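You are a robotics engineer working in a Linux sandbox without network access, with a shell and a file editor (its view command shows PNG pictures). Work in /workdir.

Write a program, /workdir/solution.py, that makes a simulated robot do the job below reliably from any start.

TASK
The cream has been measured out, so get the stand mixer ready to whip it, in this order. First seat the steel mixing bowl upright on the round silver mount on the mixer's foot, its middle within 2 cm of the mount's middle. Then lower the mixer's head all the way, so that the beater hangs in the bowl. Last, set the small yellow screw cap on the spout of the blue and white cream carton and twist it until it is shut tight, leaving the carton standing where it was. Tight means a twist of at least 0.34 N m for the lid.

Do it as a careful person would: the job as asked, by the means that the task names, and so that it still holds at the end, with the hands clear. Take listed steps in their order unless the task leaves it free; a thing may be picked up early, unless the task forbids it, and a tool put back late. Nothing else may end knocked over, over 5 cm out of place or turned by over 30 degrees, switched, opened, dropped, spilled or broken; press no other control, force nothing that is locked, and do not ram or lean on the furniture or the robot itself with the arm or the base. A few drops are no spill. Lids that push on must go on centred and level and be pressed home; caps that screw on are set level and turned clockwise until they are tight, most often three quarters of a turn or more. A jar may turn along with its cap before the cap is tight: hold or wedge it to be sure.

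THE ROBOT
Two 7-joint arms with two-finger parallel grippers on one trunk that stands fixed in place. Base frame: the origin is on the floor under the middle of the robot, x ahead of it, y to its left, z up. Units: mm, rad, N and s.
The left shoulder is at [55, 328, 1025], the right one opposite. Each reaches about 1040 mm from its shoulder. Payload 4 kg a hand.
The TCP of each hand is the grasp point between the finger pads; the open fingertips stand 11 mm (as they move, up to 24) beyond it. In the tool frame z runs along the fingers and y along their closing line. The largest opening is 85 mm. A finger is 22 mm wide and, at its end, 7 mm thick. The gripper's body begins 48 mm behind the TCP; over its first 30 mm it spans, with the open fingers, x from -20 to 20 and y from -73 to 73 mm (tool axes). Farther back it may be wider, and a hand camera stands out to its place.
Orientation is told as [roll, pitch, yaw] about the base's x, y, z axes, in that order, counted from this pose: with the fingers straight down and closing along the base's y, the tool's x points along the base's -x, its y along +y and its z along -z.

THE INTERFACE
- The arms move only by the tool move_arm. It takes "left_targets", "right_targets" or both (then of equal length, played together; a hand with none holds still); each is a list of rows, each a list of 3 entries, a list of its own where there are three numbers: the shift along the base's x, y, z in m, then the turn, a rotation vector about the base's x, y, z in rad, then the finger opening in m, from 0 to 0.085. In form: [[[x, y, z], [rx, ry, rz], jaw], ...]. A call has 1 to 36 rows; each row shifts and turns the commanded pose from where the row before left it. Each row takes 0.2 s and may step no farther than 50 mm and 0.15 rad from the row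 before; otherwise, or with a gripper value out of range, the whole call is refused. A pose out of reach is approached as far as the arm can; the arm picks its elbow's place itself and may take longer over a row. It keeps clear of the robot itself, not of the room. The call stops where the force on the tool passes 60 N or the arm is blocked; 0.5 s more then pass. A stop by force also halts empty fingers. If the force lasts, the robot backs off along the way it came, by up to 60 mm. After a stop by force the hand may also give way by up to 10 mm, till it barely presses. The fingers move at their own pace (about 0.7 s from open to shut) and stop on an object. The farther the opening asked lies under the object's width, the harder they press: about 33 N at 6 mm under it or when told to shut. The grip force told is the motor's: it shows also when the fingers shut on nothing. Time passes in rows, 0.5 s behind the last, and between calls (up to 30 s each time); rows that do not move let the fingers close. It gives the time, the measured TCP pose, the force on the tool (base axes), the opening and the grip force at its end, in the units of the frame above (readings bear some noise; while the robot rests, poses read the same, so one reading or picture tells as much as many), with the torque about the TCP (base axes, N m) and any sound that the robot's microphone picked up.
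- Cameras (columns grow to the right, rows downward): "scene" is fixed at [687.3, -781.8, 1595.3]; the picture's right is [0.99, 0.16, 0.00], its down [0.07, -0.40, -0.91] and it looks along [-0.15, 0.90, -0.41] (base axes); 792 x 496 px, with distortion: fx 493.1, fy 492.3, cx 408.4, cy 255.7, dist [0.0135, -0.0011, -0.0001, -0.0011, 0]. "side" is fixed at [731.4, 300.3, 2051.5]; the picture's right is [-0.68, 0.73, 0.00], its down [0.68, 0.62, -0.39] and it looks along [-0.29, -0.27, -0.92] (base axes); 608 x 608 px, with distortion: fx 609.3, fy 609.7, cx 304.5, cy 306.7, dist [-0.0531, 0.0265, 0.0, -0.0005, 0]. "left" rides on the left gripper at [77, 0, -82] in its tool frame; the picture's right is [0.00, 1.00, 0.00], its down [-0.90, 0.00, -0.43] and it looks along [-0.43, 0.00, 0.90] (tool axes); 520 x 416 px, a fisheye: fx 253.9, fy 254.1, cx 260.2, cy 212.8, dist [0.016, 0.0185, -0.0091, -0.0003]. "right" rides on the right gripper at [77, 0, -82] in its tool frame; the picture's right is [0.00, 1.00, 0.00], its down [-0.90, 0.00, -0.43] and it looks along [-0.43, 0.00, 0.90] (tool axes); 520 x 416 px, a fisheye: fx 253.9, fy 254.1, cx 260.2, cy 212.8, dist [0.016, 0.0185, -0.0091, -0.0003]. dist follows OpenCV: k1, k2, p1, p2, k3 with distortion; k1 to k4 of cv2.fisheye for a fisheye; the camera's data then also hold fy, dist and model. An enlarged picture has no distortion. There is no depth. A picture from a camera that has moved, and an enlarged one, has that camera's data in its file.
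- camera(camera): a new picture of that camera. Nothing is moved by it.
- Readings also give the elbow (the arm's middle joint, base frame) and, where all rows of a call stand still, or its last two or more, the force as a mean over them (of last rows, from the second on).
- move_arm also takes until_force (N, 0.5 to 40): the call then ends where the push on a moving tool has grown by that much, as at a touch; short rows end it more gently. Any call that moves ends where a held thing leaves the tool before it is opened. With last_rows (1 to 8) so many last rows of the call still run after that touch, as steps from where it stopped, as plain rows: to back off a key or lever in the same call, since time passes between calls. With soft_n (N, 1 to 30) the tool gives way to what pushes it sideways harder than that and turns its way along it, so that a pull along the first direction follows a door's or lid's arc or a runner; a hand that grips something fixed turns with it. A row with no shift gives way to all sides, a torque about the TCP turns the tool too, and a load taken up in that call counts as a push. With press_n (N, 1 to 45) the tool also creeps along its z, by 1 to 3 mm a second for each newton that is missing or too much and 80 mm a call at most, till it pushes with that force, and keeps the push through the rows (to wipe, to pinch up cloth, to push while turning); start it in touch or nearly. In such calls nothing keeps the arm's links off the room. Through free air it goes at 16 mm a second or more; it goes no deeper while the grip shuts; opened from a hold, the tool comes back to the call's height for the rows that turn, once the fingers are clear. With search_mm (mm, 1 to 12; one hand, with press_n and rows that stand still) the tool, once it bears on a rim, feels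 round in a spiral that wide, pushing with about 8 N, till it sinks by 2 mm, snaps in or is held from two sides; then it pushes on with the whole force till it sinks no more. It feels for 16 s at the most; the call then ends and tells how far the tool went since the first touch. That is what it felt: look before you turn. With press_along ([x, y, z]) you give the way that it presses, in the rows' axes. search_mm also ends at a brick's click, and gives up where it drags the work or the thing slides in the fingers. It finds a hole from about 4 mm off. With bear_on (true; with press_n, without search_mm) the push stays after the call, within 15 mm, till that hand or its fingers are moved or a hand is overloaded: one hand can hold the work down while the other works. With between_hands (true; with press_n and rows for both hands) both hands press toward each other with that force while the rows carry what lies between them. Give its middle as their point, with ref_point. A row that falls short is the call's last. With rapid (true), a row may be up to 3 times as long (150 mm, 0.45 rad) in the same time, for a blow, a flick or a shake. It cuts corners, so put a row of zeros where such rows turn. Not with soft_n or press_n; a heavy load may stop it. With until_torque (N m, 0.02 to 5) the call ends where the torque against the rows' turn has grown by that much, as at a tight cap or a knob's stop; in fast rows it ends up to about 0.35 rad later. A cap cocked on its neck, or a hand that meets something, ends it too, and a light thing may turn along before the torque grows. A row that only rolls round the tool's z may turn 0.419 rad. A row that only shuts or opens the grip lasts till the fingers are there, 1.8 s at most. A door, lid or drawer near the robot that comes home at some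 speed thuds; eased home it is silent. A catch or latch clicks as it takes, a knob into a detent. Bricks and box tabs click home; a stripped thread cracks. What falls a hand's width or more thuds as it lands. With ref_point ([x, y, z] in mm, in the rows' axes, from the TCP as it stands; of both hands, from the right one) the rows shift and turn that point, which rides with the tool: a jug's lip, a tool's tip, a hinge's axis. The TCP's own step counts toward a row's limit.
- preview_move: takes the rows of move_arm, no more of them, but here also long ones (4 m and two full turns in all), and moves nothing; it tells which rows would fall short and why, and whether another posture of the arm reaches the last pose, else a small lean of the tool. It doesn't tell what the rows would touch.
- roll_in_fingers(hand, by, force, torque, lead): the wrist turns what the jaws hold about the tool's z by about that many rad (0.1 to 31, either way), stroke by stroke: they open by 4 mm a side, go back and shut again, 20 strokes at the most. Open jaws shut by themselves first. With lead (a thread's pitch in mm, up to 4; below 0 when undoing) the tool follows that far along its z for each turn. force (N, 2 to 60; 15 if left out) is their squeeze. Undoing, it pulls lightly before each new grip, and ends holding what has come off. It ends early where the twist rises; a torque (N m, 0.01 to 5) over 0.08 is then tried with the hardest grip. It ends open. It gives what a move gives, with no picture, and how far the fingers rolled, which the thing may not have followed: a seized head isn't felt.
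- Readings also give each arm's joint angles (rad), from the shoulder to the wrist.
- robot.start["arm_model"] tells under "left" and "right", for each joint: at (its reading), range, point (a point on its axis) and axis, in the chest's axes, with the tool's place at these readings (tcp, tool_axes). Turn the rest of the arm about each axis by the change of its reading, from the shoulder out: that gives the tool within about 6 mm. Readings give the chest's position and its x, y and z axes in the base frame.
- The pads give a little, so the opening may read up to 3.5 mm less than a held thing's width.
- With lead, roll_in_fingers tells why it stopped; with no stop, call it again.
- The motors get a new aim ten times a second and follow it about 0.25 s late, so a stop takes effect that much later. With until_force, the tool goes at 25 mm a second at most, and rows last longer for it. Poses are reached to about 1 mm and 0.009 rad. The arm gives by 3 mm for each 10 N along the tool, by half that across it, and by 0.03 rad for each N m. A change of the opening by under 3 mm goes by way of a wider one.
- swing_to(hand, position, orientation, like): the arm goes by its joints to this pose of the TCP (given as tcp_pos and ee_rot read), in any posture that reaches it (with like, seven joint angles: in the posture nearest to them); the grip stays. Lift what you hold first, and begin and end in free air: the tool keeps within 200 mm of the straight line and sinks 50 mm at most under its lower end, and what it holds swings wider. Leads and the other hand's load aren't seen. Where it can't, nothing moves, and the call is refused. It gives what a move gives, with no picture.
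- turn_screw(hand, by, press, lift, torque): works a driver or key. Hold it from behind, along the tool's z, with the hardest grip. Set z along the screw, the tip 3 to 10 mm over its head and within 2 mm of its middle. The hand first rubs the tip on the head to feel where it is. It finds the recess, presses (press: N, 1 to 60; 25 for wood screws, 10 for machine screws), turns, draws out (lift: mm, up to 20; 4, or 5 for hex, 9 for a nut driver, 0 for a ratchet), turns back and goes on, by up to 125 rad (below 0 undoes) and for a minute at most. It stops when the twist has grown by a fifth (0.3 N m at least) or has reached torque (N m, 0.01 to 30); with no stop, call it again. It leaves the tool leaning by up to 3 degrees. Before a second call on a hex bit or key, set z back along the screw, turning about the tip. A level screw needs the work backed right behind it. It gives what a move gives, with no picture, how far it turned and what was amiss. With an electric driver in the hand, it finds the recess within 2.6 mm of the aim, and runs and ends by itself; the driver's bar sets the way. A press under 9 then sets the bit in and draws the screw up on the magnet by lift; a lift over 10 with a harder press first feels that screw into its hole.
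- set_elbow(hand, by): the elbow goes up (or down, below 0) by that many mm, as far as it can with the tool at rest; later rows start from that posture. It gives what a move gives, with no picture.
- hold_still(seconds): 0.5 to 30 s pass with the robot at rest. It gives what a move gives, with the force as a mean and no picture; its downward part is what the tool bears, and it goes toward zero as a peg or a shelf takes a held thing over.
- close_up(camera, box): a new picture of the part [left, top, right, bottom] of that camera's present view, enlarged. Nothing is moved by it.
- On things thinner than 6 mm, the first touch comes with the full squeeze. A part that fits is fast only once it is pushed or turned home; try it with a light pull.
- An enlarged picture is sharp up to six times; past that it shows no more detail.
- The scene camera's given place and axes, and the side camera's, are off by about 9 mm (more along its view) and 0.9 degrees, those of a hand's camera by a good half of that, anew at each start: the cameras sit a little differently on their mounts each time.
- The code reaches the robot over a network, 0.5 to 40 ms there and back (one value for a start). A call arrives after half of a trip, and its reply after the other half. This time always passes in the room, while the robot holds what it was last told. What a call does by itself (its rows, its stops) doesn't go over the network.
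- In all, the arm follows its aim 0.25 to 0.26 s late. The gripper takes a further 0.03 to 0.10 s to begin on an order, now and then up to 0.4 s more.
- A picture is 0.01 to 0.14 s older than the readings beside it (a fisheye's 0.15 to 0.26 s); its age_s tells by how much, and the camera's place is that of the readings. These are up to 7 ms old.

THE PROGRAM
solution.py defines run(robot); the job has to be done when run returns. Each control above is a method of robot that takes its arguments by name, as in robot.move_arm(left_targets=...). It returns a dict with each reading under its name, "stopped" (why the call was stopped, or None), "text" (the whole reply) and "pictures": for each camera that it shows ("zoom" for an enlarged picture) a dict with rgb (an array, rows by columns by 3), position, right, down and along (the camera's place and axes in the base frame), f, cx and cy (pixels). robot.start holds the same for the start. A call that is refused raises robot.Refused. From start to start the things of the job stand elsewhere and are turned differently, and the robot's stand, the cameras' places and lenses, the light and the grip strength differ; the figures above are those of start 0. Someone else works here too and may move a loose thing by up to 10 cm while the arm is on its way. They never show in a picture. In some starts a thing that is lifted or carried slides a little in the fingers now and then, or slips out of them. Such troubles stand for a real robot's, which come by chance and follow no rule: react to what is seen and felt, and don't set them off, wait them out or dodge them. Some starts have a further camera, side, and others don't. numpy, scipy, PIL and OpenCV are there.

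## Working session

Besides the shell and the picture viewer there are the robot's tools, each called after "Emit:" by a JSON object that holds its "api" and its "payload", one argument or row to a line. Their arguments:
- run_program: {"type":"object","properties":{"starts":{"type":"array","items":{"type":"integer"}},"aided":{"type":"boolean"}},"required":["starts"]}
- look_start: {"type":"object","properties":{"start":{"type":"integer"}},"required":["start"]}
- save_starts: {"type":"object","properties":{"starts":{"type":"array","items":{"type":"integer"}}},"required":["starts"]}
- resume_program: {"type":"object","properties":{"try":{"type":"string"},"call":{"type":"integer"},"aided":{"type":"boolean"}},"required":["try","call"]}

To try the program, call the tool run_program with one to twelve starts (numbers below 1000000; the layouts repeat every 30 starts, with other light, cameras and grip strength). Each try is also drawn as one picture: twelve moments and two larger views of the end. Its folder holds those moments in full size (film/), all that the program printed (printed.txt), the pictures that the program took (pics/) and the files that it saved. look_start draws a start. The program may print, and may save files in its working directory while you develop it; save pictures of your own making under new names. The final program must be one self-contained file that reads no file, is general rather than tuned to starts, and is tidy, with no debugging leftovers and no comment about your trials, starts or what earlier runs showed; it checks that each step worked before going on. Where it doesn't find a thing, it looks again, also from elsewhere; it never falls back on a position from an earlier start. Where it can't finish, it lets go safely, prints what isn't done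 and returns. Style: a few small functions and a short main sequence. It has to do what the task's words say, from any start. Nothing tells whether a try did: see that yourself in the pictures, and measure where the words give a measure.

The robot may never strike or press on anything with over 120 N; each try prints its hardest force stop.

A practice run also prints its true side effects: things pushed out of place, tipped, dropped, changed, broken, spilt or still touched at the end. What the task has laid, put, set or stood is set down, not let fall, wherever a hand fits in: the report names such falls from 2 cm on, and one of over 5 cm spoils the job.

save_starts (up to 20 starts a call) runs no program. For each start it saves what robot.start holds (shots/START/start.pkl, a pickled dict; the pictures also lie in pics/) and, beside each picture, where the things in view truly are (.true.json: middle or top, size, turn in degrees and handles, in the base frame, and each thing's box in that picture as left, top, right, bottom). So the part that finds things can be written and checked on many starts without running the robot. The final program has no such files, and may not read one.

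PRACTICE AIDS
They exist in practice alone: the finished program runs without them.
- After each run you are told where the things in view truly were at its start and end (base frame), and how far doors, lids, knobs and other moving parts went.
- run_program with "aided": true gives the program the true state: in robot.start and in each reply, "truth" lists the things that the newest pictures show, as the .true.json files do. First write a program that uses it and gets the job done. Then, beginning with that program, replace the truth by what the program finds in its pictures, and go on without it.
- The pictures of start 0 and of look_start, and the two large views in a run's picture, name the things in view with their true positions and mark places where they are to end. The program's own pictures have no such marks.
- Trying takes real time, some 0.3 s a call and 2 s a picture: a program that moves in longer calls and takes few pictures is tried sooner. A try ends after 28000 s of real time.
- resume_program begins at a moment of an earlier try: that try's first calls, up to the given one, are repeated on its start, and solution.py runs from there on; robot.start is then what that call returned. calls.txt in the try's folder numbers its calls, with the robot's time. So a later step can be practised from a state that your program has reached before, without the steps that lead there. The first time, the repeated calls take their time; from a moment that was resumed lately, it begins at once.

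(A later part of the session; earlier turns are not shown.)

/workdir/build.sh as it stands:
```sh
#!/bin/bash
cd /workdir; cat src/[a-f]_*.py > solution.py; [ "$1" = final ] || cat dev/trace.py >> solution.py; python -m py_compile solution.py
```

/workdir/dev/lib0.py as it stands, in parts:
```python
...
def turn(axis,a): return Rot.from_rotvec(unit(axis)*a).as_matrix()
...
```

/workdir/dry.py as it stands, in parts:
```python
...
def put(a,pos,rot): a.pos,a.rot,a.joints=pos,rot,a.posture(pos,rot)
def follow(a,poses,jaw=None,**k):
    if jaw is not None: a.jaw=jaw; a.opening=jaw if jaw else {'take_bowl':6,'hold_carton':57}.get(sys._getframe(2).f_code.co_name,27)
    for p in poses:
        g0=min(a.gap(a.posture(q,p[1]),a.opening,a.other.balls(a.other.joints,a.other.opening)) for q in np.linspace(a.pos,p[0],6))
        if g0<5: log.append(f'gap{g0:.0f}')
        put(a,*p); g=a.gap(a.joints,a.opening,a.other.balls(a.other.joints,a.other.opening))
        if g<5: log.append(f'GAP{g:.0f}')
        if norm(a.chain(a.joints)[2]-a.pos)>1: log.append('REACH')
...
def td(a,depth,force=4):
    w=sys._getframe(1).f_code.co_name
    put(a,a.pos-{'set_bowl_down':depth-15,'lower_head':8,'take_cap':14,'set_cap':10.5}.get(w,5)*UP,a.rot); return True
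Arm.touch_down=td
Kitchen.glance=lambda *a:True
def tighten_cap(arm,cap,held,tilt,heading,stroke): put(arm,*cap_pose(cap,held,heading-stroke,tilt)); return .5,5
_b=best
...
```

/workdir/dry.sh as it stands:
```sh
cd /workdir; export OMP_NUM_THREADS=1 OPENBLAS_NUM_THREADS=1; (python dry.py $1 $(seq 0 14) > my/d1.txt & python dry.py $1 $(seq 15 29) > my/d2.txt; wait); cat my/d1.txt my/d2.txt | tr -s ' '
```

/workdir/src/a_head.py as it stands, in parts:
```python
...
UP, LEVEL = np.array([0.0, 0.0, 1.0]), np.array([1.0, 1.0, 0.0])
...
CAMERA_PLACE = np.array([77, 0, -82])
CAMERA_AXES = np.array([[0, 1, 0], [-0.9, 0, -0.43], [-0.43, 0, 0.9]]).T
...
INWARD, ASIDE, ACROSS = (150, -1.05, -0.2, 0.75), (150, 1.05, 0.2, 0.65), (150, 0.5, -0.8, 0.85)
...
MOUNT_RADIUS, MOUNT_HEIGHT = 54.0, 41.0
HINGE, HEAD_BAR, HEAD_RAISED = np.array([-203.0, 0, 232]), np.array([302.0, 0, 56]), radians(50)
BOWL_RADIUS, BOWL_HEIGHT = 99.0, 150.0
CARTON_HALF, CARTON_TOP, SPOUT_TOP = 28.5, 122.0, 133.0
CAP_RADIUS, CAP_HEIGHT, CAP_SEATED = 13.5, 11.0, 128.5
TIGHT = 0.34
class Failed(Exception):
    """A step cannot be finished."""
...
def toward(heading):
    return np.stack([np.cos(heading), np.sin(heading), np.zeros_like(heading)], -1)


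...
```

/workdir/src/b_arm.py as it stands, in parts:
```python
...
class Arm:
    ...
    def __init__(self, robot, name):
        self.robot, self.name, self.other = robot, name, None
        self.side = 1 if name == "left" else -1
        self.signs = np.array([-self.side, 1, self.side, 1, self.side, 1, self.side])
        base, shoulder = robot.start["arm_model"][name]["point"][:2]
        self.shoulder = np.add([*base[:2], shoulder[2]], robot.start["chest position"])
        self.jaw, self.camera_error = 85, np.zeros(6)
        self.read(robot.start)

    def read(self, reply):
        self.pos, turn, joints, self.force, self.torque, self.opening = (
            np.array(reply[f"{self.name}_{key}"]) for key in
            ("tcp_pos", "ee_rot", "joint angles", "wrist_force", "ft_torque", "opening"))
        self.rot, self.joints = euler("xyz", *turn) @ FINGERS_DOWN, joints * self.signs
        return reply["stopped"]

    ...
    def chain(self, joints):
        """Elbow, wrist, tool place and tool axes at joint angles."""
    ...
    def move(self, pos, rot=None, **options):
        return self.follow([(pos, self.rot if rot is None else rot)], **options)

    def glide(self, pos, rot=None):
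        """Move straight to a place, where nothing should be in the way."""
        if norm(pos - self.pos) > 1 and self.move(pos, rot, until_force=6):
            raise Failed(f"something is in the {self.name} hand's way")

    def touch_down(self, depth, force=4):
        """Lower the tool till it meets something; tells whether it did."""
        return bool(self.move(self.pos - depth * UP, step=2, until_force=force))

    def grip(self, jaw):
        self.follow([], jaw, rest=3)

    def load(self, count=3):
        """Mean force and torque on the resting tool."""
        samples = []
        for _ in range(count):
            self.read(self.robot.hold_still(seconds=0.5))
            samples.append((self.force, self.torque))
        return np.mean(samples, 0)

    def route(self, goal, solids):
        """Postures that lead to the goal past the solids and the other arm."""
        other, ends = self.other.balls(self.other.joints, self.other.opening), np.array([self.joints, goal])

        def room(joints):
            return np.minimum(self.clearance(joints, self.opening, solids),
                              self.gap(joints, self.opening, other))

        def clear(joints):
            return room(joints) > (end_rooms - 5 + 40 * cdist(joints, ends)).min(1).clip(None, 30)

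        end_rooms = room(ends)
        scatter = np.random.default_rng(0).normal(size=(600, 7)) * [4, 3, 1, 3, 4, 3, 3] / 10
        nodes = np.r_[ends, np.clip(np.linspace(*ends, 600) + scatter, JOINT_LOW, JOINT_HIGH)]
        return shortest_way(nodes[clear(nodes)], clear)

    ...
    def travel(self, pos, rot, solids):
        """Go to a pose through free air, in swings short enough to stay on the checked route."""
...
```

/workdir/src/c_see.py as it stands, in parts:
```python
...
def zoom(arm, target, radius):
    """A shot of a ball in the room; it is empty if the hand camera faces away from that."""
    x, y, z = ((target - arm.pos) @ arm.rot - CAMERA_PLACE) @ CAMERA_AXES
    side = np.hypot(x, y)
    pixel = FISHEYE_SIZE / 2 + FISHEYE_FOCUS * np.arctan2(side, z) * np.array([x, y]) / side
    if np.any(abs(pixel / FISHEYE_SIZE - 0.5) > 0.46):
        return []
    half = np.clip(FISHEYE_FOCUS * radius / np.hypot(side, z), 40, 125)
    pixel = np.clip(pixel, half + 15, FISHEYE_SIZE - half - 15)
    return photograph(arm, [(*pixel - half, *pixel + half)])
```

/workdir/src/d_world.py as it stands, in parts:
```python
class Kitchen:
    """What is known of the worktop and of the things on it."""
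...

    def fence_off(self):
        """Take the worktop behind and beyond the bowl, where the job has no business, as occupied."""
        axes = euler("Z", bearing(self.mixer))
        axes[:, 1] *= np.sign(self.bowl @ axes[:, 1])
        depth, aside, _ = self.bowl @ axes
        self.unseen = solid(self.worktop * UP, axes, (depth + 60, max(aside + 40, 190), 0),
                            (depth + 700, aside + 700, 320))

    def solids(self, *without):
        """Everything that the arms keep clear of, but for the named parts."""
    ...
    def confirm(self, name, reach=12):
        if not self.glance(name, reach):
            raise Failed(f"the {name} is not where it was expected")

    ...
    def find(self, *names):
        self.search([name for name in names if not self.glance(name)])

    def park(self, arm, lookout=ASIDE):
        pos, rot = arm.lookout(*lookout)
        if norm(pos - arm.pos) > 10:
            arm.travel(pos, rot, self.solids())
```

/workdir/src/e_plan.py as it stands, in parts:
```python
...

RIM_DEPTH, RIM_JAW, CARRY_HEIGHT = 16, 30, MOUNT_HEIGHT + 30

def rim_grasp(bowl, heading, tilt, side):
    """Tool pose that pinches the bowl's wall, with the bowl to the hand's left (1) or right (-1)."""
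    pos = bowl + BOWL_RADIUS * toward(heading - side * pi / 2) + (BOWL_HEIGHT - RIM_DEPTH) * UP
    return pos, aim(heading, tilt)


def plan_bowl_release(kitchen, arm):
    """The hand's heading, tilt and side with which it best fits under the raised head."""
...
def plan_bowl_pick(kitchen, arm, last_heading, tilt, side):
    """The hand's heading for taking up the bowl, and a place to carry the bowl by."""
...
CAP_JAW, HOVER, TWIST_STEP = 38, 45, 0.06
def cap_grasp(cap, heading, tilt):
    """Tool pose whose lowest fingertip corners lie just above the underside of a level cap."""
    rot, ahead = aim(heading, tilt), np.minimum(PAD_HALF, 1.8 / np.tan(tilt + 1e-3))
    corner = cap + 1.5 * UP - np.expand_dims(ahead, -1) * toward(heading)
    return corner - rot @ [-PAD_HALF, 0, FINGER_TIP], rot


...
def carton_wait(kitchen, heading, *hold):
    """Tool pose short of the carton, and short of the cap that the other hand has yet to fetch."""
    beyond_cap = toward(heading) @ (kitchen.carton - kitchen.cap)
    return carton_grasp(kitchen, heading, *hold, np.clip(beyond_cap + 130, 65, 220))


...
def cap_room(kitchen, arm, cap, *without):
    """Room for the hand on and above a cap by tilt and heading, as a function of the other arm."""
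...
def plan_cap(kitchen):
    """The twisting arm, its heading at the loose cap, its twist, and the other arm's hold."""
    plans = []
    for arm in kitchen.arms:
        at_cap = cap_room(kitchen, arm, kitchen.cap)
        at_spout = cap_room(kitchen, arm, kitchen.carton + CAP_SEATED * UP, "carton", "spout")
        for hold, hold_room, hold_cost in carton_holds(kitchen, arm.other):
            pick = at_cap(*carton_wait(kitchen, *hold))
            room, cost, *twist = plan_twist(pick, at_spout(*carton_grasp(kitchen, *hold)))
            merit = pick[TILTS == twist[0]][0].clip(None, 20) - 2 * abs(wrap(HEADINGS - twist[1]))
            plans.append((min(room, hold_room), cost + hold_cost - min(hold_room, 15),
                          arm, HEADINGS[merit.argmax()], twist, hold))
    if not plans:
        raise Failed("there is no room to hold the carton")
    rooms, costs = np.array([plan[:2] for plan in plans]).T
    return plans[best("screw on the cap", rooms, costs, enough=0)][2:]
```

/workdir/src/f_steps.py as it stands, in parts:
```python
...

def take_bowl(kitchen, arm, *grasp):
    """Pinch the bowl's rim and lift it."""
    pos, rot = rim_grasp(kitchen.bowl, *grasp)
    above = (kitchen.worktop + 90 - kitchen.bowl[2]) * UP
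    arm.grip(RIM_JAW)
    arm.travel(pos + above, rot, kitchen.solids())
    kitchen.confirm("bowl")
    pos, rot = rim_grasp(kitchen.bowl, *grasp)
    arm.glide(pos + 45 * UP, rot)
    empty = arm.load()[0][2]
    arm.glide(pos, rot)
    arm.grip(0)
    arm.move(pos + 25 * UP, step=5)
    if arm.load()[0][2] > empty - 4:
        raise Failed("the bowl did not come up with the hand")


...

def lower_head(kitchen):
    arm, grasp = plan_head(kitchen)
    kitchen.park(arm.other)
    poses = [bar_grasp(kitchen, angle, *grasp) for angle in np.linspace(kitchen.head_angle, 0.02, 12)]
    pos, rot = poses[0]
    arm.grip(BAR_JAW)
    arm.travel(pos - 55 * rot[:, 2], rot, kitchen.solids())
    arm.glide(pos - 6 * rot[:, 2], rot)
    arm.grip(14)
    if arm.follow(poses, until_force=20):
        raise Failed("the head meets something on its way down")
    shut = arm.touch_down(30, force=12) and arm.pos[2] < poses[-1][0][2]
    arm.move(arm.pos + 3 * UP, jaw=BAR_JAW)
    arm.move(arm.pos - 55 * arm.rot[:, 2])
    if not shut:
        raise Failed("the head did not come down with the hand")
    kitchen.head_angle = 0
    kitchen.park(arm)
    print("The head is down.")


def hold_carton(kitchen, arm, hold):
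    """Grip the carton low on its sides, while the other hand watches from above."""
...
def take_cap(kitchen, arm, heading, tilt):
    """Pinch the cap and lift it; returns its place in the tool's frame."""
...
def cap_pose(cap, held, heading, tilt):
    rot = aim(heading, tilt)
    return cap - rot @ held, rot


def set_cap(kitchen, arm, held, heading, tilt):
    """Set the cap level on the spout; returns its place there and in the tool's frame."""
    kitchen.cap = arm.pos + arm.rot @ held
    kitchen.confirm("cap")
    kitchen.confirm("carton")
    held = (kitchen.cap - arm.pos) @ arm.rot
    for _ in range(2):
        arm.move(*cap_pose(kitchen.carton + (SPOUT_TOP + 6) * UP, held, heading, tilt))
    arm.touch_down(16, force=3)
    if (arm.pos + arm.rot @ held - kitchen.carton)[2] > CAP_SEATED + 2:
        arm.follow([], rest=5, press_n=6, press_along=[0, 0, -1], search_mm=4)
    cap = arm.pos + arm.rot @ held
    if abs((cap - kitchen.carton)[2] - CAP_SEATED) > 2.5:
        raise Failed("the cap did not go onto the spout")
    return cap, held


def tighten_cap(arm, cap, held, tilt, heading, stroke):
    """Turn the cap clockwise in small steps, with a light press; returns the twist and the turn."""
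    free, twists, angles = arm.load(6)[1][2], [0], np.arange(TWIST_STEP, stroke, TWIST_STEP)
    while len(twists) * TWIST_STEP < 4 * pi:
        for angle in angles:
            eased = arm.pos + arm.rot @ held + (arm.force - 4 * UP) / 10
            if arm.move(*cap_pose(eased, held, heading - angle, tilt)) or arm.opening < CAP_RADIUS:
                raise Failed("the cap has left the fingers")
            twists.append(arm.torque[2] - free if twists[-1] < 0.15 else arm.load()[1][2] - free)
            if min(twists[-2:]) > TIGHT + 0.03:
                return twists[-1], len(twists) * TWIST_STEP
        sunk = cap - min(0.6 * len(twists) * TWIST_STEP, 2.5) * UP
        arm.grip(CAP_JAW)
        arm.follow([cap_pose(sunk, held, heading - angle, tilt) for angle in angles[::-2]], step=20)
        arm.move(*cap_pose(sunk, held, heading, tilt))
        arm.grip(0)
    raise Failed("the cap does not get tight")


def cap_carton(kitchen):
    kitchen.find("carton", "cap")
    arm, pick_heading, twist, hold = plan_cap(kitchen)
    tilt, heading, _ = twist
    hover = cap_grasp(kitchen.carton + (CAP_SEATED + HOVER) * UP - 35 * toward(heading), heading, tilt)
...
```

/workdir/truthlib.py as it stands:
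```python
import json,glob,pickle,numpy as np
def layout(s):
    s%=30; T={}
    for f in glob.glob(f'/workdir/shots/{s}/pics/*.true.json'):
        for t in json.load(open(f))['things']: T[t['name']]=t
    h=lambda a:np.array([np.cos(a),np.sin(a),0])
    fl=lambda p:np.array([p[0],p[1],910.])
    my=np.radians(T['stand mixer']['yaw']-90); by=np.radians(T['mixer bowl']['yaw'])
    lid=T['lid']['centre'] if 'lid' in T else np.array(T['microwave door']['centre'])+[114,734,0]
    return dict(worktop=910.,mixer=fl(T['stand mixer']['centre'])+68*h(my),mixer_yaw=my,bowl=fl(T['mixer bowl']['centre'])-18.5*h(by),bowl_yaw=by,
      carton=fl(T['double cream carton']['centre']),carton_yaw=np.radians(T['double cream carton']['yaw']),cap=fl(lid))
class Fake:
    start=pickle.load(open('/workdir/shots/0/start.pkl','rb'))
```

```bash
cd /workdir && python - <<'EOF'
p='src/b_arm.py'; s=open(p).read()
a=s.index('    def glide'); b=s.index('    def touch_down')
s=s[:a]+'''    def glide(self, pos, rot=None):
        """Move straight to a place where nothing should be in the way, going on after a mere jolt."""
        start = self.pos
        while norm(pos - start) > 1 and self.move(pos, rot, until_force=7):
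            if norm(self.pos - start) < 4:
                raise Failed(f"something is in the {self.name} hand's way")
            start = self.pos

'''+s[b:]
open(p,'w').write(s)

p='src/c_see.py'; s=open(p).read()
s=s.replace('''it is empty if the hand camera faces away from that."""
    x, y, z = ((target - arm.pos) @ arm.rot - CAMERA_PLACE) @ CAMERA_AXES
''','''it is empty unless the hand camera looks down on that."""
    sight = target - arm.pos - arm.rot @ CAMERA_PLACE
    x, y, z = sight @ arm.rot @ CAMERA_AXES
''').replace("> 0.46):\n        return []","> 0.46) or sight[2] > -0.4 * norm(sight):\n        return []")
open(p,'w').write(s)

p='src/e_plan.py'; s=open(p).read()
s=s.replace("MOUNT_HEIGHT + 30","MOUNT_HEIGHT + 40")
s=s.replace('''        at_cap = cap_room(kitchen, arm, kitchen.cap)
        at_spout = cap_room(kitchen, arm, kitchen.carton + CAP_SEATED * UP, "carton", "spout")
''','''        at_spout = cap_room(kitchen, arm, kitchen.carton + CAP_SEATED * UP, "carton", "spout")
        at_cap = at_spout if kitchen.cap_on_spout() else cap_room(kitchen, arm, kitchen.cap)
''')
open(p,'w').write(s)

p='src/d_world.py'; s=open(p).read()
s=s.replace('''    def fence_off(self):''','''    def bowl_offset(self):
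        return norm((self.bowl - self.mixer) * LEVEL)

    def cap_on_spout(self):
        return norm(self.cap - self.carton - CAP_SEATED * UP) < 6

    def fence_off(self):''')
open(p,'w').write(s)

p='src/f_steps.py'; s=open(p).read()
a=s.index('def take_bowl'); b=s.index('def lower_head')
s=s[:a]+'''def pinch_bowl(kitchen, arm, *grasp):
    pos, rot = rim_grasp(kitchen.bowl, *grasp)
    above = (kitchen.worktop + 90 - kitchen.bowl[2]) * UP
    arm.grip(RIM_JAW)
    arm.travel(pos + above, rot, kitchen.solids())
    kitchen.confirm("bowl")
    for height in (45, 0):
        arm.glide(*rim_grasp(kitchen.bowl + height * UP, *grasp))
    arm.grip(0)


def carry_bowl(kitchen, arm, heading, via, last_heading, *hold):
    """Lift the bowl and bring it over the mount; if it meets something, set it back."""
    stops = [(kitchen.bowl * LEVEL + kitchen.worktop * UP, heading),
             *zip(np.linspace(via, kitchen.mixer, 6), np.linspace(heading, last_heading, 6))]
    way_back = [(arm.pos + 20 * UP, arm.rot)]
    try:
        for place, turned in stops:
            arm.glide(*rim_grasp(place + CARRY_HEIGHT * UP, turned, *hold))
            way_back.insert(0, (arm.pos, arm.rot))
            if arm.force[2] > -BOWL_WEIGHT / 2:
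                break
        else:
            return
    except Failed:
        arm.follow(way_back, until_force=15)
        arm.touch_down(20)
    raise Failed("the bowl did not get to the mount")


def set_bowl_down(arm, place, *grasp):
    """The bowl hangs askew from its rim: feel by how much, land its low edge, then roll it level."""
    pos, rot = rim_grasp(place, *grasp)
    arm.touch_down(arm.pos[2] - pos[2] + 3)
    sag, inward = arm.pos[2] - pos[2], (place - pos) * LEVEL / BOWL_RADIUS
    landing = pos + sag * UP + 0.9 * min(sag, 14) * inward
    arm.follow([(arm.pos + 5 * UP, rot), (landing + 5 * UP, rot)], step=4)
    arm.follow([(landing, rot), (pos, rot)], step=2, until_force=16)


def leave_bowl(kitchen, arm):
    """Let go of the bowl on the mount and see where it stands."""
    arm.grip(RIM_JAW)
    arm.glide(arm.pos * LEVEL + (kitchen.worktop + MOUNT_HEIGHT + BOWL_HEIGHT + 30) * UP)
    kitchen.bowl = kitchen.mixer + MOUNT_HEIGHT * UP
    kitchen.park(arm, ACROSS)
    kitchen.confirm("bowl", 40)


def seat_bowl(kitchen):
    kitchen.find("mixer", "bowl", "carton")
    mount = kitchen.mixer + MOUNT_HEIGHT * UP
    arm = min(kitchen.arms, key=lambda arm: norm(arm.shoulder - kitchen.bowl))
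    kitchen.park(arm.other, ACROSS)
    grasp = plan_bowl_release(kitchen, arm)
    if kitchen.bowl_offset() > 40:
        heading, via = plan_bowl_pick(kitchen, arm, *grasp)
        pinch_bowl(kitchen, arm, heading, *grasp[1:])
        carry_bowl(kitchen, arm, heading, via, *grasp)
        set_bowl_down(arm, mount, *grasp)
        kitchen.yaws["bowl"] += grasp[0] - heading
        leave_bowl(kitchen, arm)
    if kitchen.bowl_offset() > 7:
        pinch_bowl(kitchen, arm, *grasp)
        arm.move(*rim_grasp(mount, *grasp), step=2, until_force=15)
        leave_bowl(kitchen, arm)
    if kitchen.bowl_offset() > 12:
        raise Failed("the bowl is not in the middle of the mount")
    print(f"The bowl is seated, {kitchen.bowl_offset():.0f} mm from the mount's middle.")


'''+s[b:]
a=s.index('def set_cap'); 
s=s[:a]+'''def set_cap(kitchen, arm, held, heading, tilt):
    """Set the cap level on the spout, feeling for it if need be."""
    kitchen.cap = arm.pos + arm.rot @ held
    kitchen.confirm("cap")
    kitchen.confirm("carton")
    held = (kitchen.cap - arm.pos) @ arm.rot
    for _ in range(2):
        arm.move(*cap_pose(kitchen.carton + (SPOUT_TOP + 10) * UP, held, heading, tilt))
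    arm.touch_down(20, force=3)
    if (arm.pos + arm.rot @ held - kitchen.carton)[2] > CAP_SEATED + 2:
        arm.follow([], rest=5, press_n=6, press_along=[0, 0, -1], search_mm=4)
    kitchen.cap = arm.pos + arm.rot @ held
    if abs((kitchen.cap - kitchen.carton)[2] - CAP_SEATED) > 2.5:
        raise Failed("the cap did not go onto the spout")


def tighten_cap(arm, cap, tilt, heading, stroke):
    """Turn the cap clockwise in small steps, with a light press; returns the twist and the turn."""
    pos, rot = cap_grasp(cap, heading, tilt)
    held, twists, angle = (cap - pos) @ rot, [0], 0
    while len(twists) * TWIST_STEP < 4 * pi:
        arm.grip(CAP_JAW)
        arm.follow([cap_grasp(cap, heading - back, tilt) for back in np.linspace(angle, 0, 8)], step=20)
        arm.move(pos, rot)
        free = arm.load(4)[1][2]
        arm.grip(0)
        for angle in np.arange(TWIST_STEP, stroke, TWIST_STEP):
            eased = arm.pos + arm.rot @ held + (arm.force - 4 * UP) / 10
            if arm.move(*cap_pose(eased, held, heading - angle, tilt)) or arm.opening < CAP_RADIUS:
                raise Failed("the cap is not between the fingers")
            twists.append((arm.torque if twists[-1] < 0.15 else arm.load()[1])[2] - free)
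            if min(twists[-2:]) > TIGHT + 0.03:
                return twists[-1], len(twists) * TWIST_STEP
    raise Failed("the cap does not get tight")


def cap_carton(kitchen):
    kitchen.find("carton", "cap")
    arm, pick_heading, (tilt, heading, stroke), hold = plan_cap(kitchen)
    waiting, source = carton_wait(kitchen, *hold), kitchen.cap
    kitchen.park(arm)
    arm.grip(CAP_JAW)
    arm.other.grip(85)
    arm.other.travel(*waiting, kitchen.solids())
    held = None if kitchen.cap_on_spout() else take_cap(kitchen, arm, pick_heading, tilt)
    hover = cap_grasp(kitchen.carton + (CAP_SEATED + HOVER) * UP - 35 * toward(heading), heading, tilt)
    try:
        arm.travel(*hover, kitchen.solids("worktop"))
        hold_carton(kitchen, arm.other, hold)
        if held is not None:
            set_cap(kitchen, arm, held, heading, tilt)
        held, kitchen.cap[2] = None, kitchen.worktop + CAP_SEATED - 2
        twist, turned = tighten_cap(arm, kitchen.cap, tilt, heading, stroke)
    finally:
        arm.grip(CAP_JAW if held is None else 0)
        arm.move(arm.pos + HOVER * UP)
        arm.other.grip(85)
        arm.other.move(*waiting)
        if held is not None and arm.opening > CAP_HEIGHT / 2:
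            kitchen.cap = source
            arm.travel(*cap_grasp(source + HOVER * UP, pick_heading, tilt), kitchen.solids("worktop"))
            arm.touch_down(HOVER + 10)
    print(f"The cap is tight: {twist:.2f} N m after {np.degrees(turned):.0f} degrees.")


def let_go(kitchen):
    """Open both hands and take them out of the way."""
    for arm in sorted(kitchen.arms, key=lambda arm: -arm.chain(arm.joints)[1][2]):
        if arm.jaw < arm.opening - 1:
            arm.grip(min(arm.opening + 20, 85))
        kitchen.park(arm)


def attempt(step, kitchen, troubles, tries=4):
    for _ in range(tries):
        try:
            step(kitchen)
            return True
        except troubles as trouble:
            print(f"Trouble: {trouble}")
        if step is not let_go and kitchen.worktop is not None:
            attempt(let_go, kitchen, troubles, 2)
    return False


def run(robot):
    kitchen = Kitchen(robot)
    for step in (survey, seat_bowl, lower_head, cap_carton, let_go):
        if not attempt(step, kitchen, (Failed, robot.Refused)):
            return
'''
open(p,'w').write(s)
s=open('src/a_head.py').read().replace("BOWL_RADIUS, BOWL_HEIGHT = 99.0, 150.0","BOWL_RADIUS, BOWL_HEIGHT, BOWL_WEIGHT = 99.0, 150.0, 7.4"); open('src/a_head.py','w').write(s)
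s=open('dry.py').read()
s=s.replace("def tighten_cap(arm,cap,held,tilt,heading,stroke): put(arm,*cap_pose(cap,held,heading-stroke,tilt))","def tighten_cap(arm,cap,tilt,heading,stroke): put(arm,*cap_grasp(cap,heading-stroke,tilt))").replace("'take_bowl':6","'pinch_bowl':6").replace("    for p in poses:\n        g0","    a.force=-7*(a.opening==6)*UP\n    for p in poses:\n        g0")
open('dry.py','w').write(s)
EOF
bash dry.sh 0 | sed -E 's/\| lowe.*scre[^|]*a-?[0-9]+//' | paste - - ; ./build.sh; grep -B3 REFUSED runs/018_start33/trace.txt | cut -c1-250
```

```text
0 seat14 [48 46]+1 carr18  FAIL the cap did not go onto the spout 4s	1 seat14 [90 46]+1 carr21  ROUTE:cap_carton:14[65. 14.] FAIL the cap did not go onto the spout 7s
2 seat14 [48 46]+1 carr18  ROUTE:take_cap:4[152. 4.] gap4 gap4 GAP4 ROUTE:cap_carton:4[ 4. 38.] ROUTE:cap_carton:4[7. 4.] gap4 FAIL the cap did not go onto the spout 3s	3 seat14 [48 46]+1 carr18  FAIL the cap did not go onto the spout 6s
4 seat14 [48 46]+1 carr18  FAIL the cap did not go onto the spout 3s	5 seat14 [54 46]+1 carr19  FAIL the cap did not go onto the spout 5s
6 seat14 [48 46]+1 carr18  FAIL the cap did not go onto the spout 4s	7 seat14 [48 46]+1 carr18  ROUTE:take_cap:10[356. 10.] ROUTE:cap_carton:11[11. 46.] ROUTE:cap_carton:11[45. 11.] FAIL the cap did not go onto the spout 3s
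8 seat14 [48 46]+1 carr21  ROUTE:take_cap:0[150. 0.] ROUTE:cap_carton:0[ 0. 44.] ROUTE:cap_carton:0[44. 0.] FAIL the cap did not go onto the spout 4s	9 seat14 [48 46]+1 carr18  FAIL the cap did not go onto the spout 4s
10 seat14 [48 46]+1 carr18  FAIL the cap did not go onto the spout 6s	11 seat14 [48 46]+1 carr18  FAIL the cap did not go onto the spout 5s
12 seat14 [48 46]+1 carr18  FAIL the cap did not go onto the spout 4s	13 seat14 [48 46]+1 carr18  FAIL the cap did not go onto the spout 5s
14 seat14 [48 46]+1 carr18  FAIL the cap did not go onto the spout 5s	15 seat14 [48 46]+1 carr18  FAIL the cap did not go onto the spout 5s
16 seat14 [30 46]-1 carr21  FAIL the cap did not go onto the spout 6s	17 seat14 [42 46]-1 carr21  FAIL the cap did not go onto the spout 5s
18 seat14 [54 46]+1 carr18  FAIL the cap did not go onto the spout 6s	19 seat14 [48 46]+1 carr18  FAIL the cap did not go onto the spout 4s
20 seat14 [48 46]+1 carr18  FAIL the cap did not go onto the spout 5s	21 seat14 [48 46]+1 carr18  FAIL the cap did not go onto the spout 6s
22 seat14 [48 46]+1 carr18  FAIL the cap did not go onto the spout 4s	23 seat14 [48 46]+1 carr18  FAIL the cap did not go onto the spout 4s
24 seat14 [48 46]+1 carr18  ROUTE:take_cap:11[201. 11.] ROUTE:cap_carton:11[11. 46.] ROUTE:cap_carton:11[45. 11.] FAIL the cap did not go onto the spout 4s	25 seat14 [48 46]+1 carr18  FAIL the cap did not go onto the spout 4s
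26 seat14 [42 46]-1 carr21  FAIL the cap did not go onto the spout 5s	27 seat14 [48 46]+1 carr18  FAIL the cap did not go onto the spout 5s
28 seat14 [-66 46]+1 carr15  FAIL the cap did not go onto the spout 5s	29 seat13 [-60 46]+1 carr18  FAIL the cap did not go onto the spout 4s
#291 514.9 l grip [ 543.2  238.7 1361.1] F[-0.4 -0.4  0.8] T[-0.04, 0.0, -0.02] o85.4 g0.2
#292 517.3 l travel/swing [ 683.8  382.9 1376.3] F[-0.1 -0.2  0. ] T[-0.02, -0.03, 0.01] o85.4 g0.1
#293 519.5 l travel/swing [ 755.4  525.7 1431.1] F[-0.6  0.3  0. ] T[-0.01, -0.03, -0.03] o85.4 g0.1
#294 swing_to REFUSED it found no way there; nothing moved
```

```bash
cd /workdir && sed -i "s/'set_cap':10.5/'set_cap':14.5/" dry.py && sed -i 's/np.random.default_rng(0).normal/self.random.normal/; s/self.jaw, self.camera_error = 85, np.zeros(6)/self.jaw, self.camera_error, self.random = 85, np.zeros(6), np.random.default_rng(0)/' src/b_arm.py && bash dry.sh 0 | grep -c FAIL; ./build.sh
```

```text
0
```

Emit:
{"api": "run_program", "payload": {
  "starts": [91,94,97,98,101,107,111,115,116,118],
  "aided": true
}}

```text
start 91: the program ran to its end; ended at 746 s after 313 calls; force stops 0; side effects: none; picture: runs/020_start91/film.png
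truly, at the start (base frame, mm): mixer bowl middle [557.0, 171.0, 985.0], turned 135.0 degrees; stand mixer middle [508.0, 465.0, 1022.0], turned -45.0 degrees; stand mixer head middle [576.0, 534.0, 1272.0], turned to 50.0 degrees (shut 0.0, open 50.0); double cream carton middle [179.0, 573.0, 976.0], turned -53.0 degrees; stand mixer beater middle [456.0, 413.0, 1234.0], turned to 0.0 degrees (shut 0.0, open 180.0); stand mixer speed dial middle [662.0, 517.0, 1216.0], turned to 0.0 degrees (shut 0.0, open 120.0); lid middle [375.0, 643.0, 915.0], turned 135.0 degrees
truly, at the end (base frame, mm): mixer bowl middle [557.0, 171.0, 985.0], turned 135.0 degrees; stand mixer middle [508.0, 465.0, 1022.0], turned -45.0 degrees; stand mixer head middle [576.0, 534.0, 1272.0], turned to 50.0 degrees (shut 0.0, open 50.0); double cream carton middle [179.0, 573.0, 976.0], turned -53.0 degrees; stand mixer beater middle [456.0, 413.0, 1234.0], turned to 0.0 degrees (shut 0.0, open 180.0); stand mixer speed dial middle [662.0, 517.0, 1216.0], turned to 0.0 degrees (shut 0.0, open 120.0)
truly, parts that move: stand mixer head turns from 0 (shut) to 50 (open) degrees: 50 at the start, 50 to 50 on the way, 50 at the end; stand mixer beater turns from 0 (shut) to 180 (open) degrees: 0 at the start, 0 to 0 on the way, 0 at the end; stand mixer speed dial turns from 0 (shut) to 120 (open) degrees: 0 at the start, 0 to 0 on the way, 0 at the end; microwave door turns from 0 (shut) to 100 (open) degrees: 0 at the start, 0 to 0 on the way, 0 at the end
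Trouble: the carton is nowhere to be seen
Trouble: the carton is nowhere to be seen
Trouble: the carton is nowhere to be seen
Trouble: the carton is nowhere to be seen

start 94: the program ran to its end; ended at 613 s after 387 calls; force stops 0; side effects: none; picture: runs/020_start94/film.png
truly, at the start (base frame, mm): mixer bowl middle [551.0, -306.0, 985.0], turned 90.0 degrees; stand mixer middle [680.0, -35.0, 1022.0], turned -90.0 degrees; stand mixer head middle [776.0, -35.0, 1272.0], turned to 49.9 degrees (shut 0.0, open 50.0); double cream carton middle [781.0, 233.0, 977.0], turned 5.0 degrees; microwave door middle [656.0, -594.0, 1061.0], turned to 0.0 degrees (shut 0.0, open 100.0); stand mixer beater middle [606.0, -35.0, 1234.0], turned to 0.0 degrees (shut 0.0, open 180.0)
truly, at the end (base frame, mm): mixer bowl middle [598.0, -24.0, 1026.0], turned 130.0 degrees; stand mixer middle [680.0, -35.0, 1022.0], turned -90.0 degrees; stand mixer head middle [691.0, -35.0, 1196.0], turned to -0.0 degrees (shut 0.0, open 50.0); double cream carton middle [780.0, 232.0, 977.0], turned 6.0 degrees
truly, parts that move: stand mixer head turns from 0 (shut) to 50 (open) degrees: 49.9 at the start, -0 to 49.9 on the way, -0 at the end; microwave door turns from 0 (shut) to 100 (open) degrees: 0 at the start, 0 to 0 on the way, 0 at the end; stand mixer beater turns from 0 (shut) to 180 (open) degrees: 0 at the start, 0 to 0 on the way, 0 at the end; stand mixer speed dial turns from 0 (shut) to 120 (open) degrees: 0 at the start, 0 to 0 on the way, 0 at the end; microwave turntable turns from 0 (shut) to 90 (open) degrees: 0 at the start, 0 to 0 on the way, 0 at the end; microwave time dial turns from 0 (shut) to 330 (open) degrees: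 -0 at the start, -0 to -0 on the way, -0 at the end; microwave stop button slides from 0 (shut) to 2 (open) mm: -0 at the start, -0 to -0 on the way, -0 at the end; tap spout turns from 0 (shut) to 60 (open) degrees: 0 at the start, 0 to 0 on the way, 0 at the end
The bowl is seated, 2 mm from the mount's middle.
The head is down.
Trouble: it found no way there; nothing moved
The cap is tight: 0.51 N m after 275 degrees.

start 97: the program ran to its end; ended at 498 s after 306 calls; force stops 0; side effects: none; picture: runs/020_start97/film.png
truly, at the start (base frame, mm): mixer bowl middle [565.0, -323.0, 985.0], turned 90.0 degrees; stand mixer middle [738.0, -80.0, 1022.0], turned -90.0 degrees; stand mixer head middle [834.0, -80.0, 1272.0], turned to 50.0 degrees (shut 0.0, open 50.0); double cream carton middle [802.0, 227.0, 977.0], turned 144.0 degrees; microwave door middle [656.0, -594.0, 1061.0], turned to 0.0 degrees (shut 0.0, open 100.0); stand mixer beater middle [664.0, -80.0, 1234.0], turned to 0.0 degrees (shut 0.0, open 180.0)
truly, at the end (base frame, mm): mixer bowl middle [651.0, -74.0, 1026.0], turned 134.0 degrees; stand mixer middle [738.0, -80.0, 1022.0], turned -90.0 degrees; stand mixer head middle [749.0, -80.0, 1196.0], turned to -0.0 degrees (shut 0.0, open 50.0); double cream carton middle [802.0, 228.0, 977.0], turned 145.0 degrees
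truly, parts that move: stand mixer head turns from 0 (shut) to 50 (open) degrees: 50 at the start, -0 to 50 on the way, -0 at the end; microwave door turns from 0 (shut) to 100 (open) degrees: 0 at the start, 0 to 0 on the way, 0 at the end; stand mixer beater turns from 0 (shut) to 180 (open) degrees: 0 at the start, 0 to 0 on the way, 0 at the end; stand mixer speed dial turns from 0 (shut) to 120 (open) degrees: 0 at the start, 0 to 0 on the way, 0 at the end; microwave turntable turns from 0 (shut) to 90 (open) degrees: 0 at the start, 0 to 0 on the way, 0 at the end; microwave time dial turns from 0 (shut) to 330 (open) degrees: -0 at the start, -0 to -0 on the way, -0 at the end; microwave stop button slides from 0 (shut) to 2 (open) mm: -0 at the start, -0 to -0 on the way, -0 at the end; microwave start button slides from 0 (shut) to 2 (open) mm: -0 at the start, -0 to -0 on the way, -0 at the end
The bowl is seated, 6 mm from the mount's middle.
The head is down.
The cap is tight: 0.45 N m after 265 degrees.

start 98: the program ran to its end; ended at 622 s after 400 calls; force stops 0; side effects: none; picture: runs/020_start98/film.png
truly, at the start (base frame, mm): mixer bowl middle [549.0, -232.0, 985.0], turned 90.0 degrees; stand mixer middle [764.0, 70.0, 1022.0], turned -88.0 degrees; stand mixer head middle [860.0, 74.0, 1272.0], turned to 49.9 degrees (shut 0.0, open 50.0); double cream carton middle [679.0, 280.0, 976.0], turned -12.0 degrees; microwave door middle [656.0, -494.0, 1061.0], turned to 0.0 degrees (shut 0.0, open 100.0); stand mixer beater middle [690.0, 67.0, 1234.0], turned to 0.0 degrees (shut 0.0, open 180.0)
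truly, at the end (base frame, mm): mixer bowl middle [684.0, 82.0, 1026.0], turned 138.0 degrees; stand mixer middle [764.0, 70.0, 1022.0], turned -88.0 degrees; stand mixer head middle [775.0, 71.0, 1196.0], turned to -0.0 degrees (shut 0.0, open 50.0); double cream carton middle [678.0, 280.0, 976.0], turned 0.0 degrees
truly, parts that move: stand mixer head turns from 0 (shut) to 50 (open) degrees: 49.9 at the start, -0 to 49.9 on the way, -0 at the end; microwave door turns from 0 (shut) to 100 (open) degrees: 0 at the start, 0 to 0 on the way, 0 at the end; stand mixer beater turns from 0 (shut) to 180 (open) degrees: 0 at the start, 0 to 0 on the way, 0 at the end; microwave time dial turns from 0 (shut) to 330 (open) degrees: -0 at the start, -0 to -0 on the way, -0 at the end; microwave turntable turns from 0 (shut) to 90 (open) degrees: 0 at the start, 0 to 0 on the way, 0 at the end; microwave stop button slides from 0 (shut) to 2 (open) mm: -0 at the start, -0 to -0 on the way, -0 at the end; microwave start button slides from 0 (shut) to 2 (open) mm: -0 at the start, -0 to -0 on the way, -0 at the end; stand mixer speed dial turns from 0 (shut) to 120 (open) degrees: 0 at the start, 0 to 0 on the way, 0 at the end
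The bowl is seated, 4 mm from the mount's middle.
The head is down.
Trouble: it found no way there; nothing moved
Trouble: it found no way there; nothing moved
The cap is tight: 0.52 N m after 258 degrees.

start 101: the program ran to its end; ended at 543 s after 332 calls; force stops 0; side effects: none; picture: runs/020_start101/film.png
truly, at the start (base frame, mm): mixer bowl middle [465.0, -323.0, 985.0], turned 90.0 degrees; stand mixer middle [756.0, -30.0, 1022.0], turned -90.0 degrees; stand mixer head middle [852.0, -29.0, 1272.0], turned to 49.9 degrees (shut 0.0, open 50.0); double cream carton middle [611.0, 155.0, 976.0], turned 11.0 degrees; microwave door middle [556.0, -594.0, 1061.0], turned to 0.0 degrees (shut 0.0, open 100.0); lid middle [670.0, 140.0, 915.0], turned 90.0 degrees; stand mixer beater middle [682.0, -31.0, 1234.0], turned to 0.0 degrees (shut 0.0, open 180.0)
truly, at the end (base frame, mm): mixer bowl middle [670.0, -32.0, 1026.0], turned 153.0 degrees; stand mixer middle [756.0, -30.0, 1022.0], turned -90.0 degrees; stand mixer head middle [767.0, -30.0, 1196.0], turned to -0.0 degrees (shut 0.0, open 50.0); double cream carton middle [612.0, 154.0, 976.0], turned 12.0 degrees; microwave door middle [556.0, -594.0, 1061.0], turned to 0.0 degrees (shut 0.0, open 100.0)
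truly, parts that move: stand mixer head turns from 0 (shut) to 50 (open) degrees: 49.9 at the start, -0 to 49.9 on the way, -0 at the end; microwave door turns from 0 (shut) to 100 (open) degrees: 0 at the start, 0 to 0 on the way, 0 at the end; stand mixer beater turns from 0 (shut) to 180 (open) degrees: 0 at the start, 0 to 0 on the way, 0 at the end; microwave turntable turns from 0 (shut) to 90 (open) degrees: 0 at the start, 0 to 0 on the way, 0 at the end; microwave time dial turns from 0 (shut) to 330 (open) degrees: -0 at the start, -0 to -0 on the way, -0 at the end; microwave start button slides from 0 (shut) to 2 (open) mm: -0 at the start, -0 to -0 on the way, -0 at the end; stand mixer speed dial turns from 0 (shut) to 120 (open) degrees: 0 at the start, 0 to 0 on the way, 0 at the end; tap spout turns from 0 (shut) to 60 (open) degrees: 0 at the start, 0 to 0 on the way, 0 at the end
The bowl is seated, 10 mm from the mount's middle.
The head is down.
The cap is tight: 0.46 N m after 265 degrees.

start 107: the program ran to its end; ended at 466 s after 277 calls; force stops 0; side effects: none; picture: runs/020_start107/film.png
truly, at the start (base frame, mm): mixer bowl middle [515.0, -223.0, 985.0], turned 90.0 degrees; stand mixer middle [779.0, -40.0, 1022.0], turned -4.0 degrees; stand mixer head middle [785.0, 56.0, 1272.0], turned to 49.9 degrees (shut 0.0, open 50.0); double cream carton middle [545.0, 212.0, 976.0], turned -165.0 degrees; microwave door middle [606.0, -494.0, 1061.0], turned to 0.0 degrees (shut 0.0, open 100.0); lid middle [720.0, 240.0, 915.0], turned 90.0 degrees
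truly, at the end (base frame, mm): mixer bowl middle [790.0, -93.0, 1026.0], turned 44.0 degrees; stand mixer middle [779.0, -40.0, 1022.0], turned -4.0 degrees; stand mixer head middle [779.0, -29.0, 1196.0], turned to -0.0 degrees (shut 0.0, open 50.0); double cream carton middle [545.0, 212.0, 976.0], turned -161.0 degrees; microwave door middle [606.0, -494.0, 1061.0], turned to 0.0 degrees (shut 0.0, open 100.0)
truly, parts that move: stand mixer head turns from 0 (shut) to 50 (open) degrees: 49.9 at the start, -0 to 49.9 on the way, -0 at the end; microwave door turns from 0 (shut) to 100 (open) degrees: 0 at the start, 0 to 0 on the way, 0 at the end; stand mixer beater turns from 0 (shut) to 180 (open) degrees: 0 at the start, 0 to 0 on the way, 0 at the end; microwave turntable turns from 0 (shut) to 90 (open) degrees: 0 at the start, 0 to 0 on the way, 0 at the end; tap spout turns from 0 (shut) to 60 (open) degrees: 0 at the start, 0 to 0 on the way, 0 at the end; tap lever turns from 0 (shut) to 40 (open) degrees: -0 at the start, -0 to -0 on the way, -0 at the end; microwave time dial turns from 0 (shut) to 330 (open) degrees: -0 at the start, -0 to -0 on the way, -0 at the end
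The bowl is seated, 6 mm from the mount's middle.
The head is down.
The cap is tight: 0.46 N m after 261 degrees.

start 111: the program ran to its end; ended at 878 s after 537 calls; force stops 0; side effects: none; picture: runs/020_start111/film.png
truly, at the start (base frame, mm): mixer bowl middle [515.0, -173.0, 985.0], turned 90.0 degrees; stand mixer middle [688.0, 70.0, 1022.0], turned -90.0 degrees; stand mixer head middle [784.0, 70.0, 1272.0], turned to 50.0 degrees (shut 0.0, open 50.0); double cream carton middle [469.0, 240.0, 976.0], turned 176.0 degrees; microwave door middle [606.0, -444.0, 1061.0], turned to 0.0 degrees (shut 0.0, open 100.0); stand mixer beater middle [614.0, 70.0, 1234.0], turned to 0.0 degrees (shut 0.0, open 180.0); lid middle [720.0, 290.0, 915.0], turned 90.0 degrees; microwave time dial middle [581.0, -688.0, 1067.0], turned to -0.0 degrees (shut 0.0, open 330.0); microwave stop button middle [590.0, -666.0, 959.0], slid to -0.0 (shut 0.0, open 2.0)
truly, at the end (base frame, mm): mixer bowl middle [599.0, 71.0, 1026.0], turned 170.0 degrees; stand mixer middle [688.0, 70.0, 1022.0], turned -90.0 degrees; stand mixer head middle [699.0, 70.0, 1196.0], turned to -0.0 degrees (shut 0.0, open 50.0); double cream carton middle [469.0, 241.0, 976.0], turned 163.0 degrees; microwave door middle [606.0, -444.0, 1061.0], turned to 0.0 degrees (shut 0.0, open 100.0); lid middle [469.0, 241.0, 1055.0], turned 73.0 degrees
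truly, parts that move: stand mixer head turns from 0 (shut) to 50 (open) degrees: 50 at the start, -0 to 50 on the way, -0 at the end; microwave door turns from 0 (shut) to 100 (open) degrees: 0 at the start, 0 to 0 on the way, 0 at the end; stand mixer beater turns from 0 (shut) to 180 (open) degrees: 0 at the start, 0 to 0 on the way, 0 at the end; microwave time dial turns from 0 (shut) to 330 (open) degrees: -0 at the start, -0 to -0 on the way, -0 at the end; microwave stop button slides from 0 (shut) to 2 (open) mm: -0 at the start, -0 to -0 on the way, -0 at the end; microwave turntable turns from 0 (shut) to 90 (open) degrees: 0 at the start, 0 to 0 on the way, 0 at the end; stand mixer speed dial turns from 0 (shut) to 120 (open) degrees: 0 at the start, 0 to 0 on the way, 0 at the end; microwave start button slides from 0 (shut) to 2 (open) mm: -0 at the start, -0 to -0 on the way, -0 at the end
The bowl is seated, 2 mm from the mount's middle.
The head is down.
Trouble: the right arm was stopped on its way
Trouble: the cap is not between the fingers
Trouble: the fingers did not get down round the cap
Trouble: the fingers did not get down round the cap

start 115: the program ran to its end; ended at 617 s after 350 calls; force stops 0; side effects: none; picture: runs/020_start115/film.png
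truly, at the start (base frame, mm): mixer bowl middle [515.0, -273.0, 985.0], turned 90.0 degrees; stand mixer middle [688.0, -30.0, 1022.0], turned -90.0 degrees; stand mixer head middle [784.0, -30.0, 1272.0], turned to 50.0 degrees (shut 0.0, open 50.0); double cream carton middle [713.0, 249.0, 976.0], turned 170.0 degrees; microwave door middle [606.0, -544.0, 1061.0], turned to 0.0 degrees (shut 0.0, open 100.0); stand mixer beater middle [614.0, -30.0, 1234.0], turned to 0.0 degrees (shut 0.0, open 180.0); lid middle [720.0, 190.0, 915.0], turned 90.0 degrees
truly, at the end (base frame, mm): mixer bowl middle [609.0, -10.0, 1026.0], turned 127.0 degrees; stand mixer middle [688.0, -30.0, 1022.0], turned -90.0 degrees; stand mixer head middle [699.0, -30.0, 1196.0], turned to -0.0 degrees (shut 0.0, open 50.0); double cream carton middle [712.0, 249.0, 976.0], turned 176.0 degrees; microwave door middle [606.0, -544.0, 1061.0], turned to 0.0 degrees (shut 0.0, open 100.0)
truly, parts that move: stand mixer head turns from 0 (shut) to 50 (open) degrees: 50 at the start, -0 to 50 on the way, -0 at the end; microwave door turns from 0 (shut) to 100 (open) degrees: 0 at the start, 0 to 0 on the way, 0 at the end; stand mixer beater turns from 0 (shut) to 180 (open) degrees: 0 at the start, 0 to 0 on the way, 0 at the end; stand mixer speed dial turns from 0 (shut) to 120 (open) degrees: 0 at the start, 0 to 0 on the way, 0 at the end; microwave turntable turns from 0 (shut) to 90 (open) degrees: 0 at the start, 0 to 0 on the way, 0 at the end; microwave time dial turns from 0 (shut) to 330 (open) degrees: -0 at the start, -0 to -0 on the way, -0 at the end; microwave stop button slides from 0 (shut) to 2 (open) mm: -0 at the start, -0 to -0 on the way, -0 at the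 end; microwave start button slides from 0 (shut) to 2 (open) mm: -0 at the start, -0 to -0 on the way, -0 at the end
The bowl is seated, 6 mm from the mount's middle.
The head is down.
Trouble: the cap did not go onto the spout
The cap is tight: 0.46 N m after 265 degrees.

start 116: the program ran to its end; ended at 448 s after 275 calls; force stops 0; side effects: none; picture: runs/020_start116/film.png
truly, at the start (base frame, mm): mixer bowl middle [520.0, -178.0, 985.0], turned 90.0 degrees; stand mixer middle [799.0, -24.0, 1022.0], turned -4.0 degrees; stand mixer head middle [806.0, 72.0, 1272.0], turned to 49.9 degrees (shut 0.0, open 50.0); double cream carton middle [565.0, 172.0, 976.0], turned 2.0 degrees; microwave door middle [556.0, -544.0, 1061.0], turned to 0.0 degrees (shut 0.0, open 100.0); lid middle [670.0, 190.0, 915.0], turned 90.0 degrees
truly, at the end (base frame, mm): mixer bowl middle [805.0, -80.0, 1026.0], turned 41.0 degrees; stand mixer middle [799.0, -24.0, 1022.0], turned -4.0 degrees; stand mixer head middle [800.0, -13.0, 1196.0], turned to -0.0 degrees (shut 0.0, open 50.0); double cream carton middle [564.0, 173.0, 976.0], turned 17.0 degrees; microwave door middle [556.0, -544.0, 1061.0], turned to 0.0 degrees (shut 0.0, open 100.0)
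truly, parts that move: stand mixer head turns from 0 (shut) to 50 (open) degrees: 49.9 at the start, -0 to 49.9 on the way, -0 at the end; microwave door turns from 0 (shut) to 100 (open) degrees: 0 at the start, 0 to 0 on the way, 0 at the end; stand mixer beater turns from 0 (shut) to 180 (open) degrees: 0 at the start, 0 to 0 on the way, 0 at the end; microwave turntable turns from 0 (shut) to 90 (open) degrees: 0 at the start, 0 to 0 on the way, 0 at the end; tap spout turns from 0 (shut) to 60 (open) degrees: 0 at the start, 0 to 0 on the way, 0 at the end; microwave time dial turns from 0 (shut) to 330 (open) degrees: -0 at the start, -0 to -0 on the way, -0 at the end; tap lever turns from 0 (shut) to 40 (open) degrees: -0 at the start, -0 to -0 on the way, -0 at the end
The bowl is seated, 2 mm from the mount's middle.
The head is down.
The cap is tight: 0.54 N m after 265 degrees.

start 118: the program ran to its end; ended at 533 s after 303 calls; force stops 0; side effects: none; picture: runs/020_start118/film.png
truly, at the start (base frame, mm): mixer bowl middle [465.0, -223.0, 985.0], turned 90.0 degrees; stand mixer middle [710.0, -33.0, 1022.0], turned 0.0 degrees; stand mixer head middle [710.0, 63.0, 1272.0], turned to 49.9 degrees (shut 0.0, open 50.0); double cream carton middle [463.0, 266.0, 976.0], turned -130.0 degrees; microwave door middle [556.0, -494.0, 1061.0], turned to 0.0 degrees (shut 0.0, open 100.0); lid middle [670.0, 240.0, 915.0], turned 90.0 degrees; stand mixer beater middle [710.0, -107.0, 1234.0], turned to 0.0 degrees (shut 0.0, open 180.0); microwave turntable middle [737.0, -502.0, 958.0], turned to 0.0 degrees (shut 0.0, open 90.0); microwave time dial middle [531.0, -738.0, 1067.0], turned to -0.0 degrees (shut 0.0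, open 330.0); microwave stop button middle [540.0, -716.0, 959.0], slid to -0.0 (shut 0.0, open 2.0)
truly, at the end (base frame, mm): mixer bowl middle [718.0, -95.0, 1026.0], turned 45.0 degrees; stand mixer middle [710.0, -33.0, 1022.0], turned 0.0 degrees; stand mixer head middle [710.0, -22.0, 1196.0], turned to -0.0 degrees (shut 0.0, open 50.0); double cream carton middle [462.0, 265.0, 976.0], turned -120.0 degrees; microwave door middle [556.0, -494.0, 1061.0], turned to 0.0 degrees (shut 0.0, open 100.0); lid middle [462.0, 265.0, 1041.0], turned -169.0 degrees; microwave time dial middle [531.0, -738.0, 1067.0], turned to -0.0 degrees (shut 0.0, open 330.0)
truly, parts that move: stand mixer head turns from 0 (shut) to 50 (open) degrees: 49.9 at the start, -0 to 49.9 on the way, -0 at the end; microwave door turns from 0 (shut) to 100 (open) degrees: 0 at the start, 0 to 0 on the way, 0 at the end; stand mixer beater turns from 0 (shut) to 180 (open) degrees: 0 at the start, 0 to 0 on the way, 0 at the end; microwave turntable turns from 0 (shut) to 90 (open) degrees: 0 at the start, 0 to 0 on the way, 0 at the end; microwave time dial turns from 0 (shut) to 330 (open) degrees: -0 at the start, -0 to -0 on the way, -0 at the end; microwave stop button slides from 0 (shut) to 2 (open) mm: -0 at the start, -0 to -0 on the way, -0 at the end; stand mixer speed dial turns from 0 (shut) to 120 (open) degrees: 0 at the start, 0 to 0 on the way, 0 at the end; tap spout turns from 0 (shut) to 60 (open) degrees: 0 at the start, 0 to 0 on the way, 0 at the end
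The bowl is seated, 7 mm from the mount's middle.
The head is down.
Trouble: it found no way there; nothing moved
The cap is tight: 0.52 N m after 265 degrees.
```

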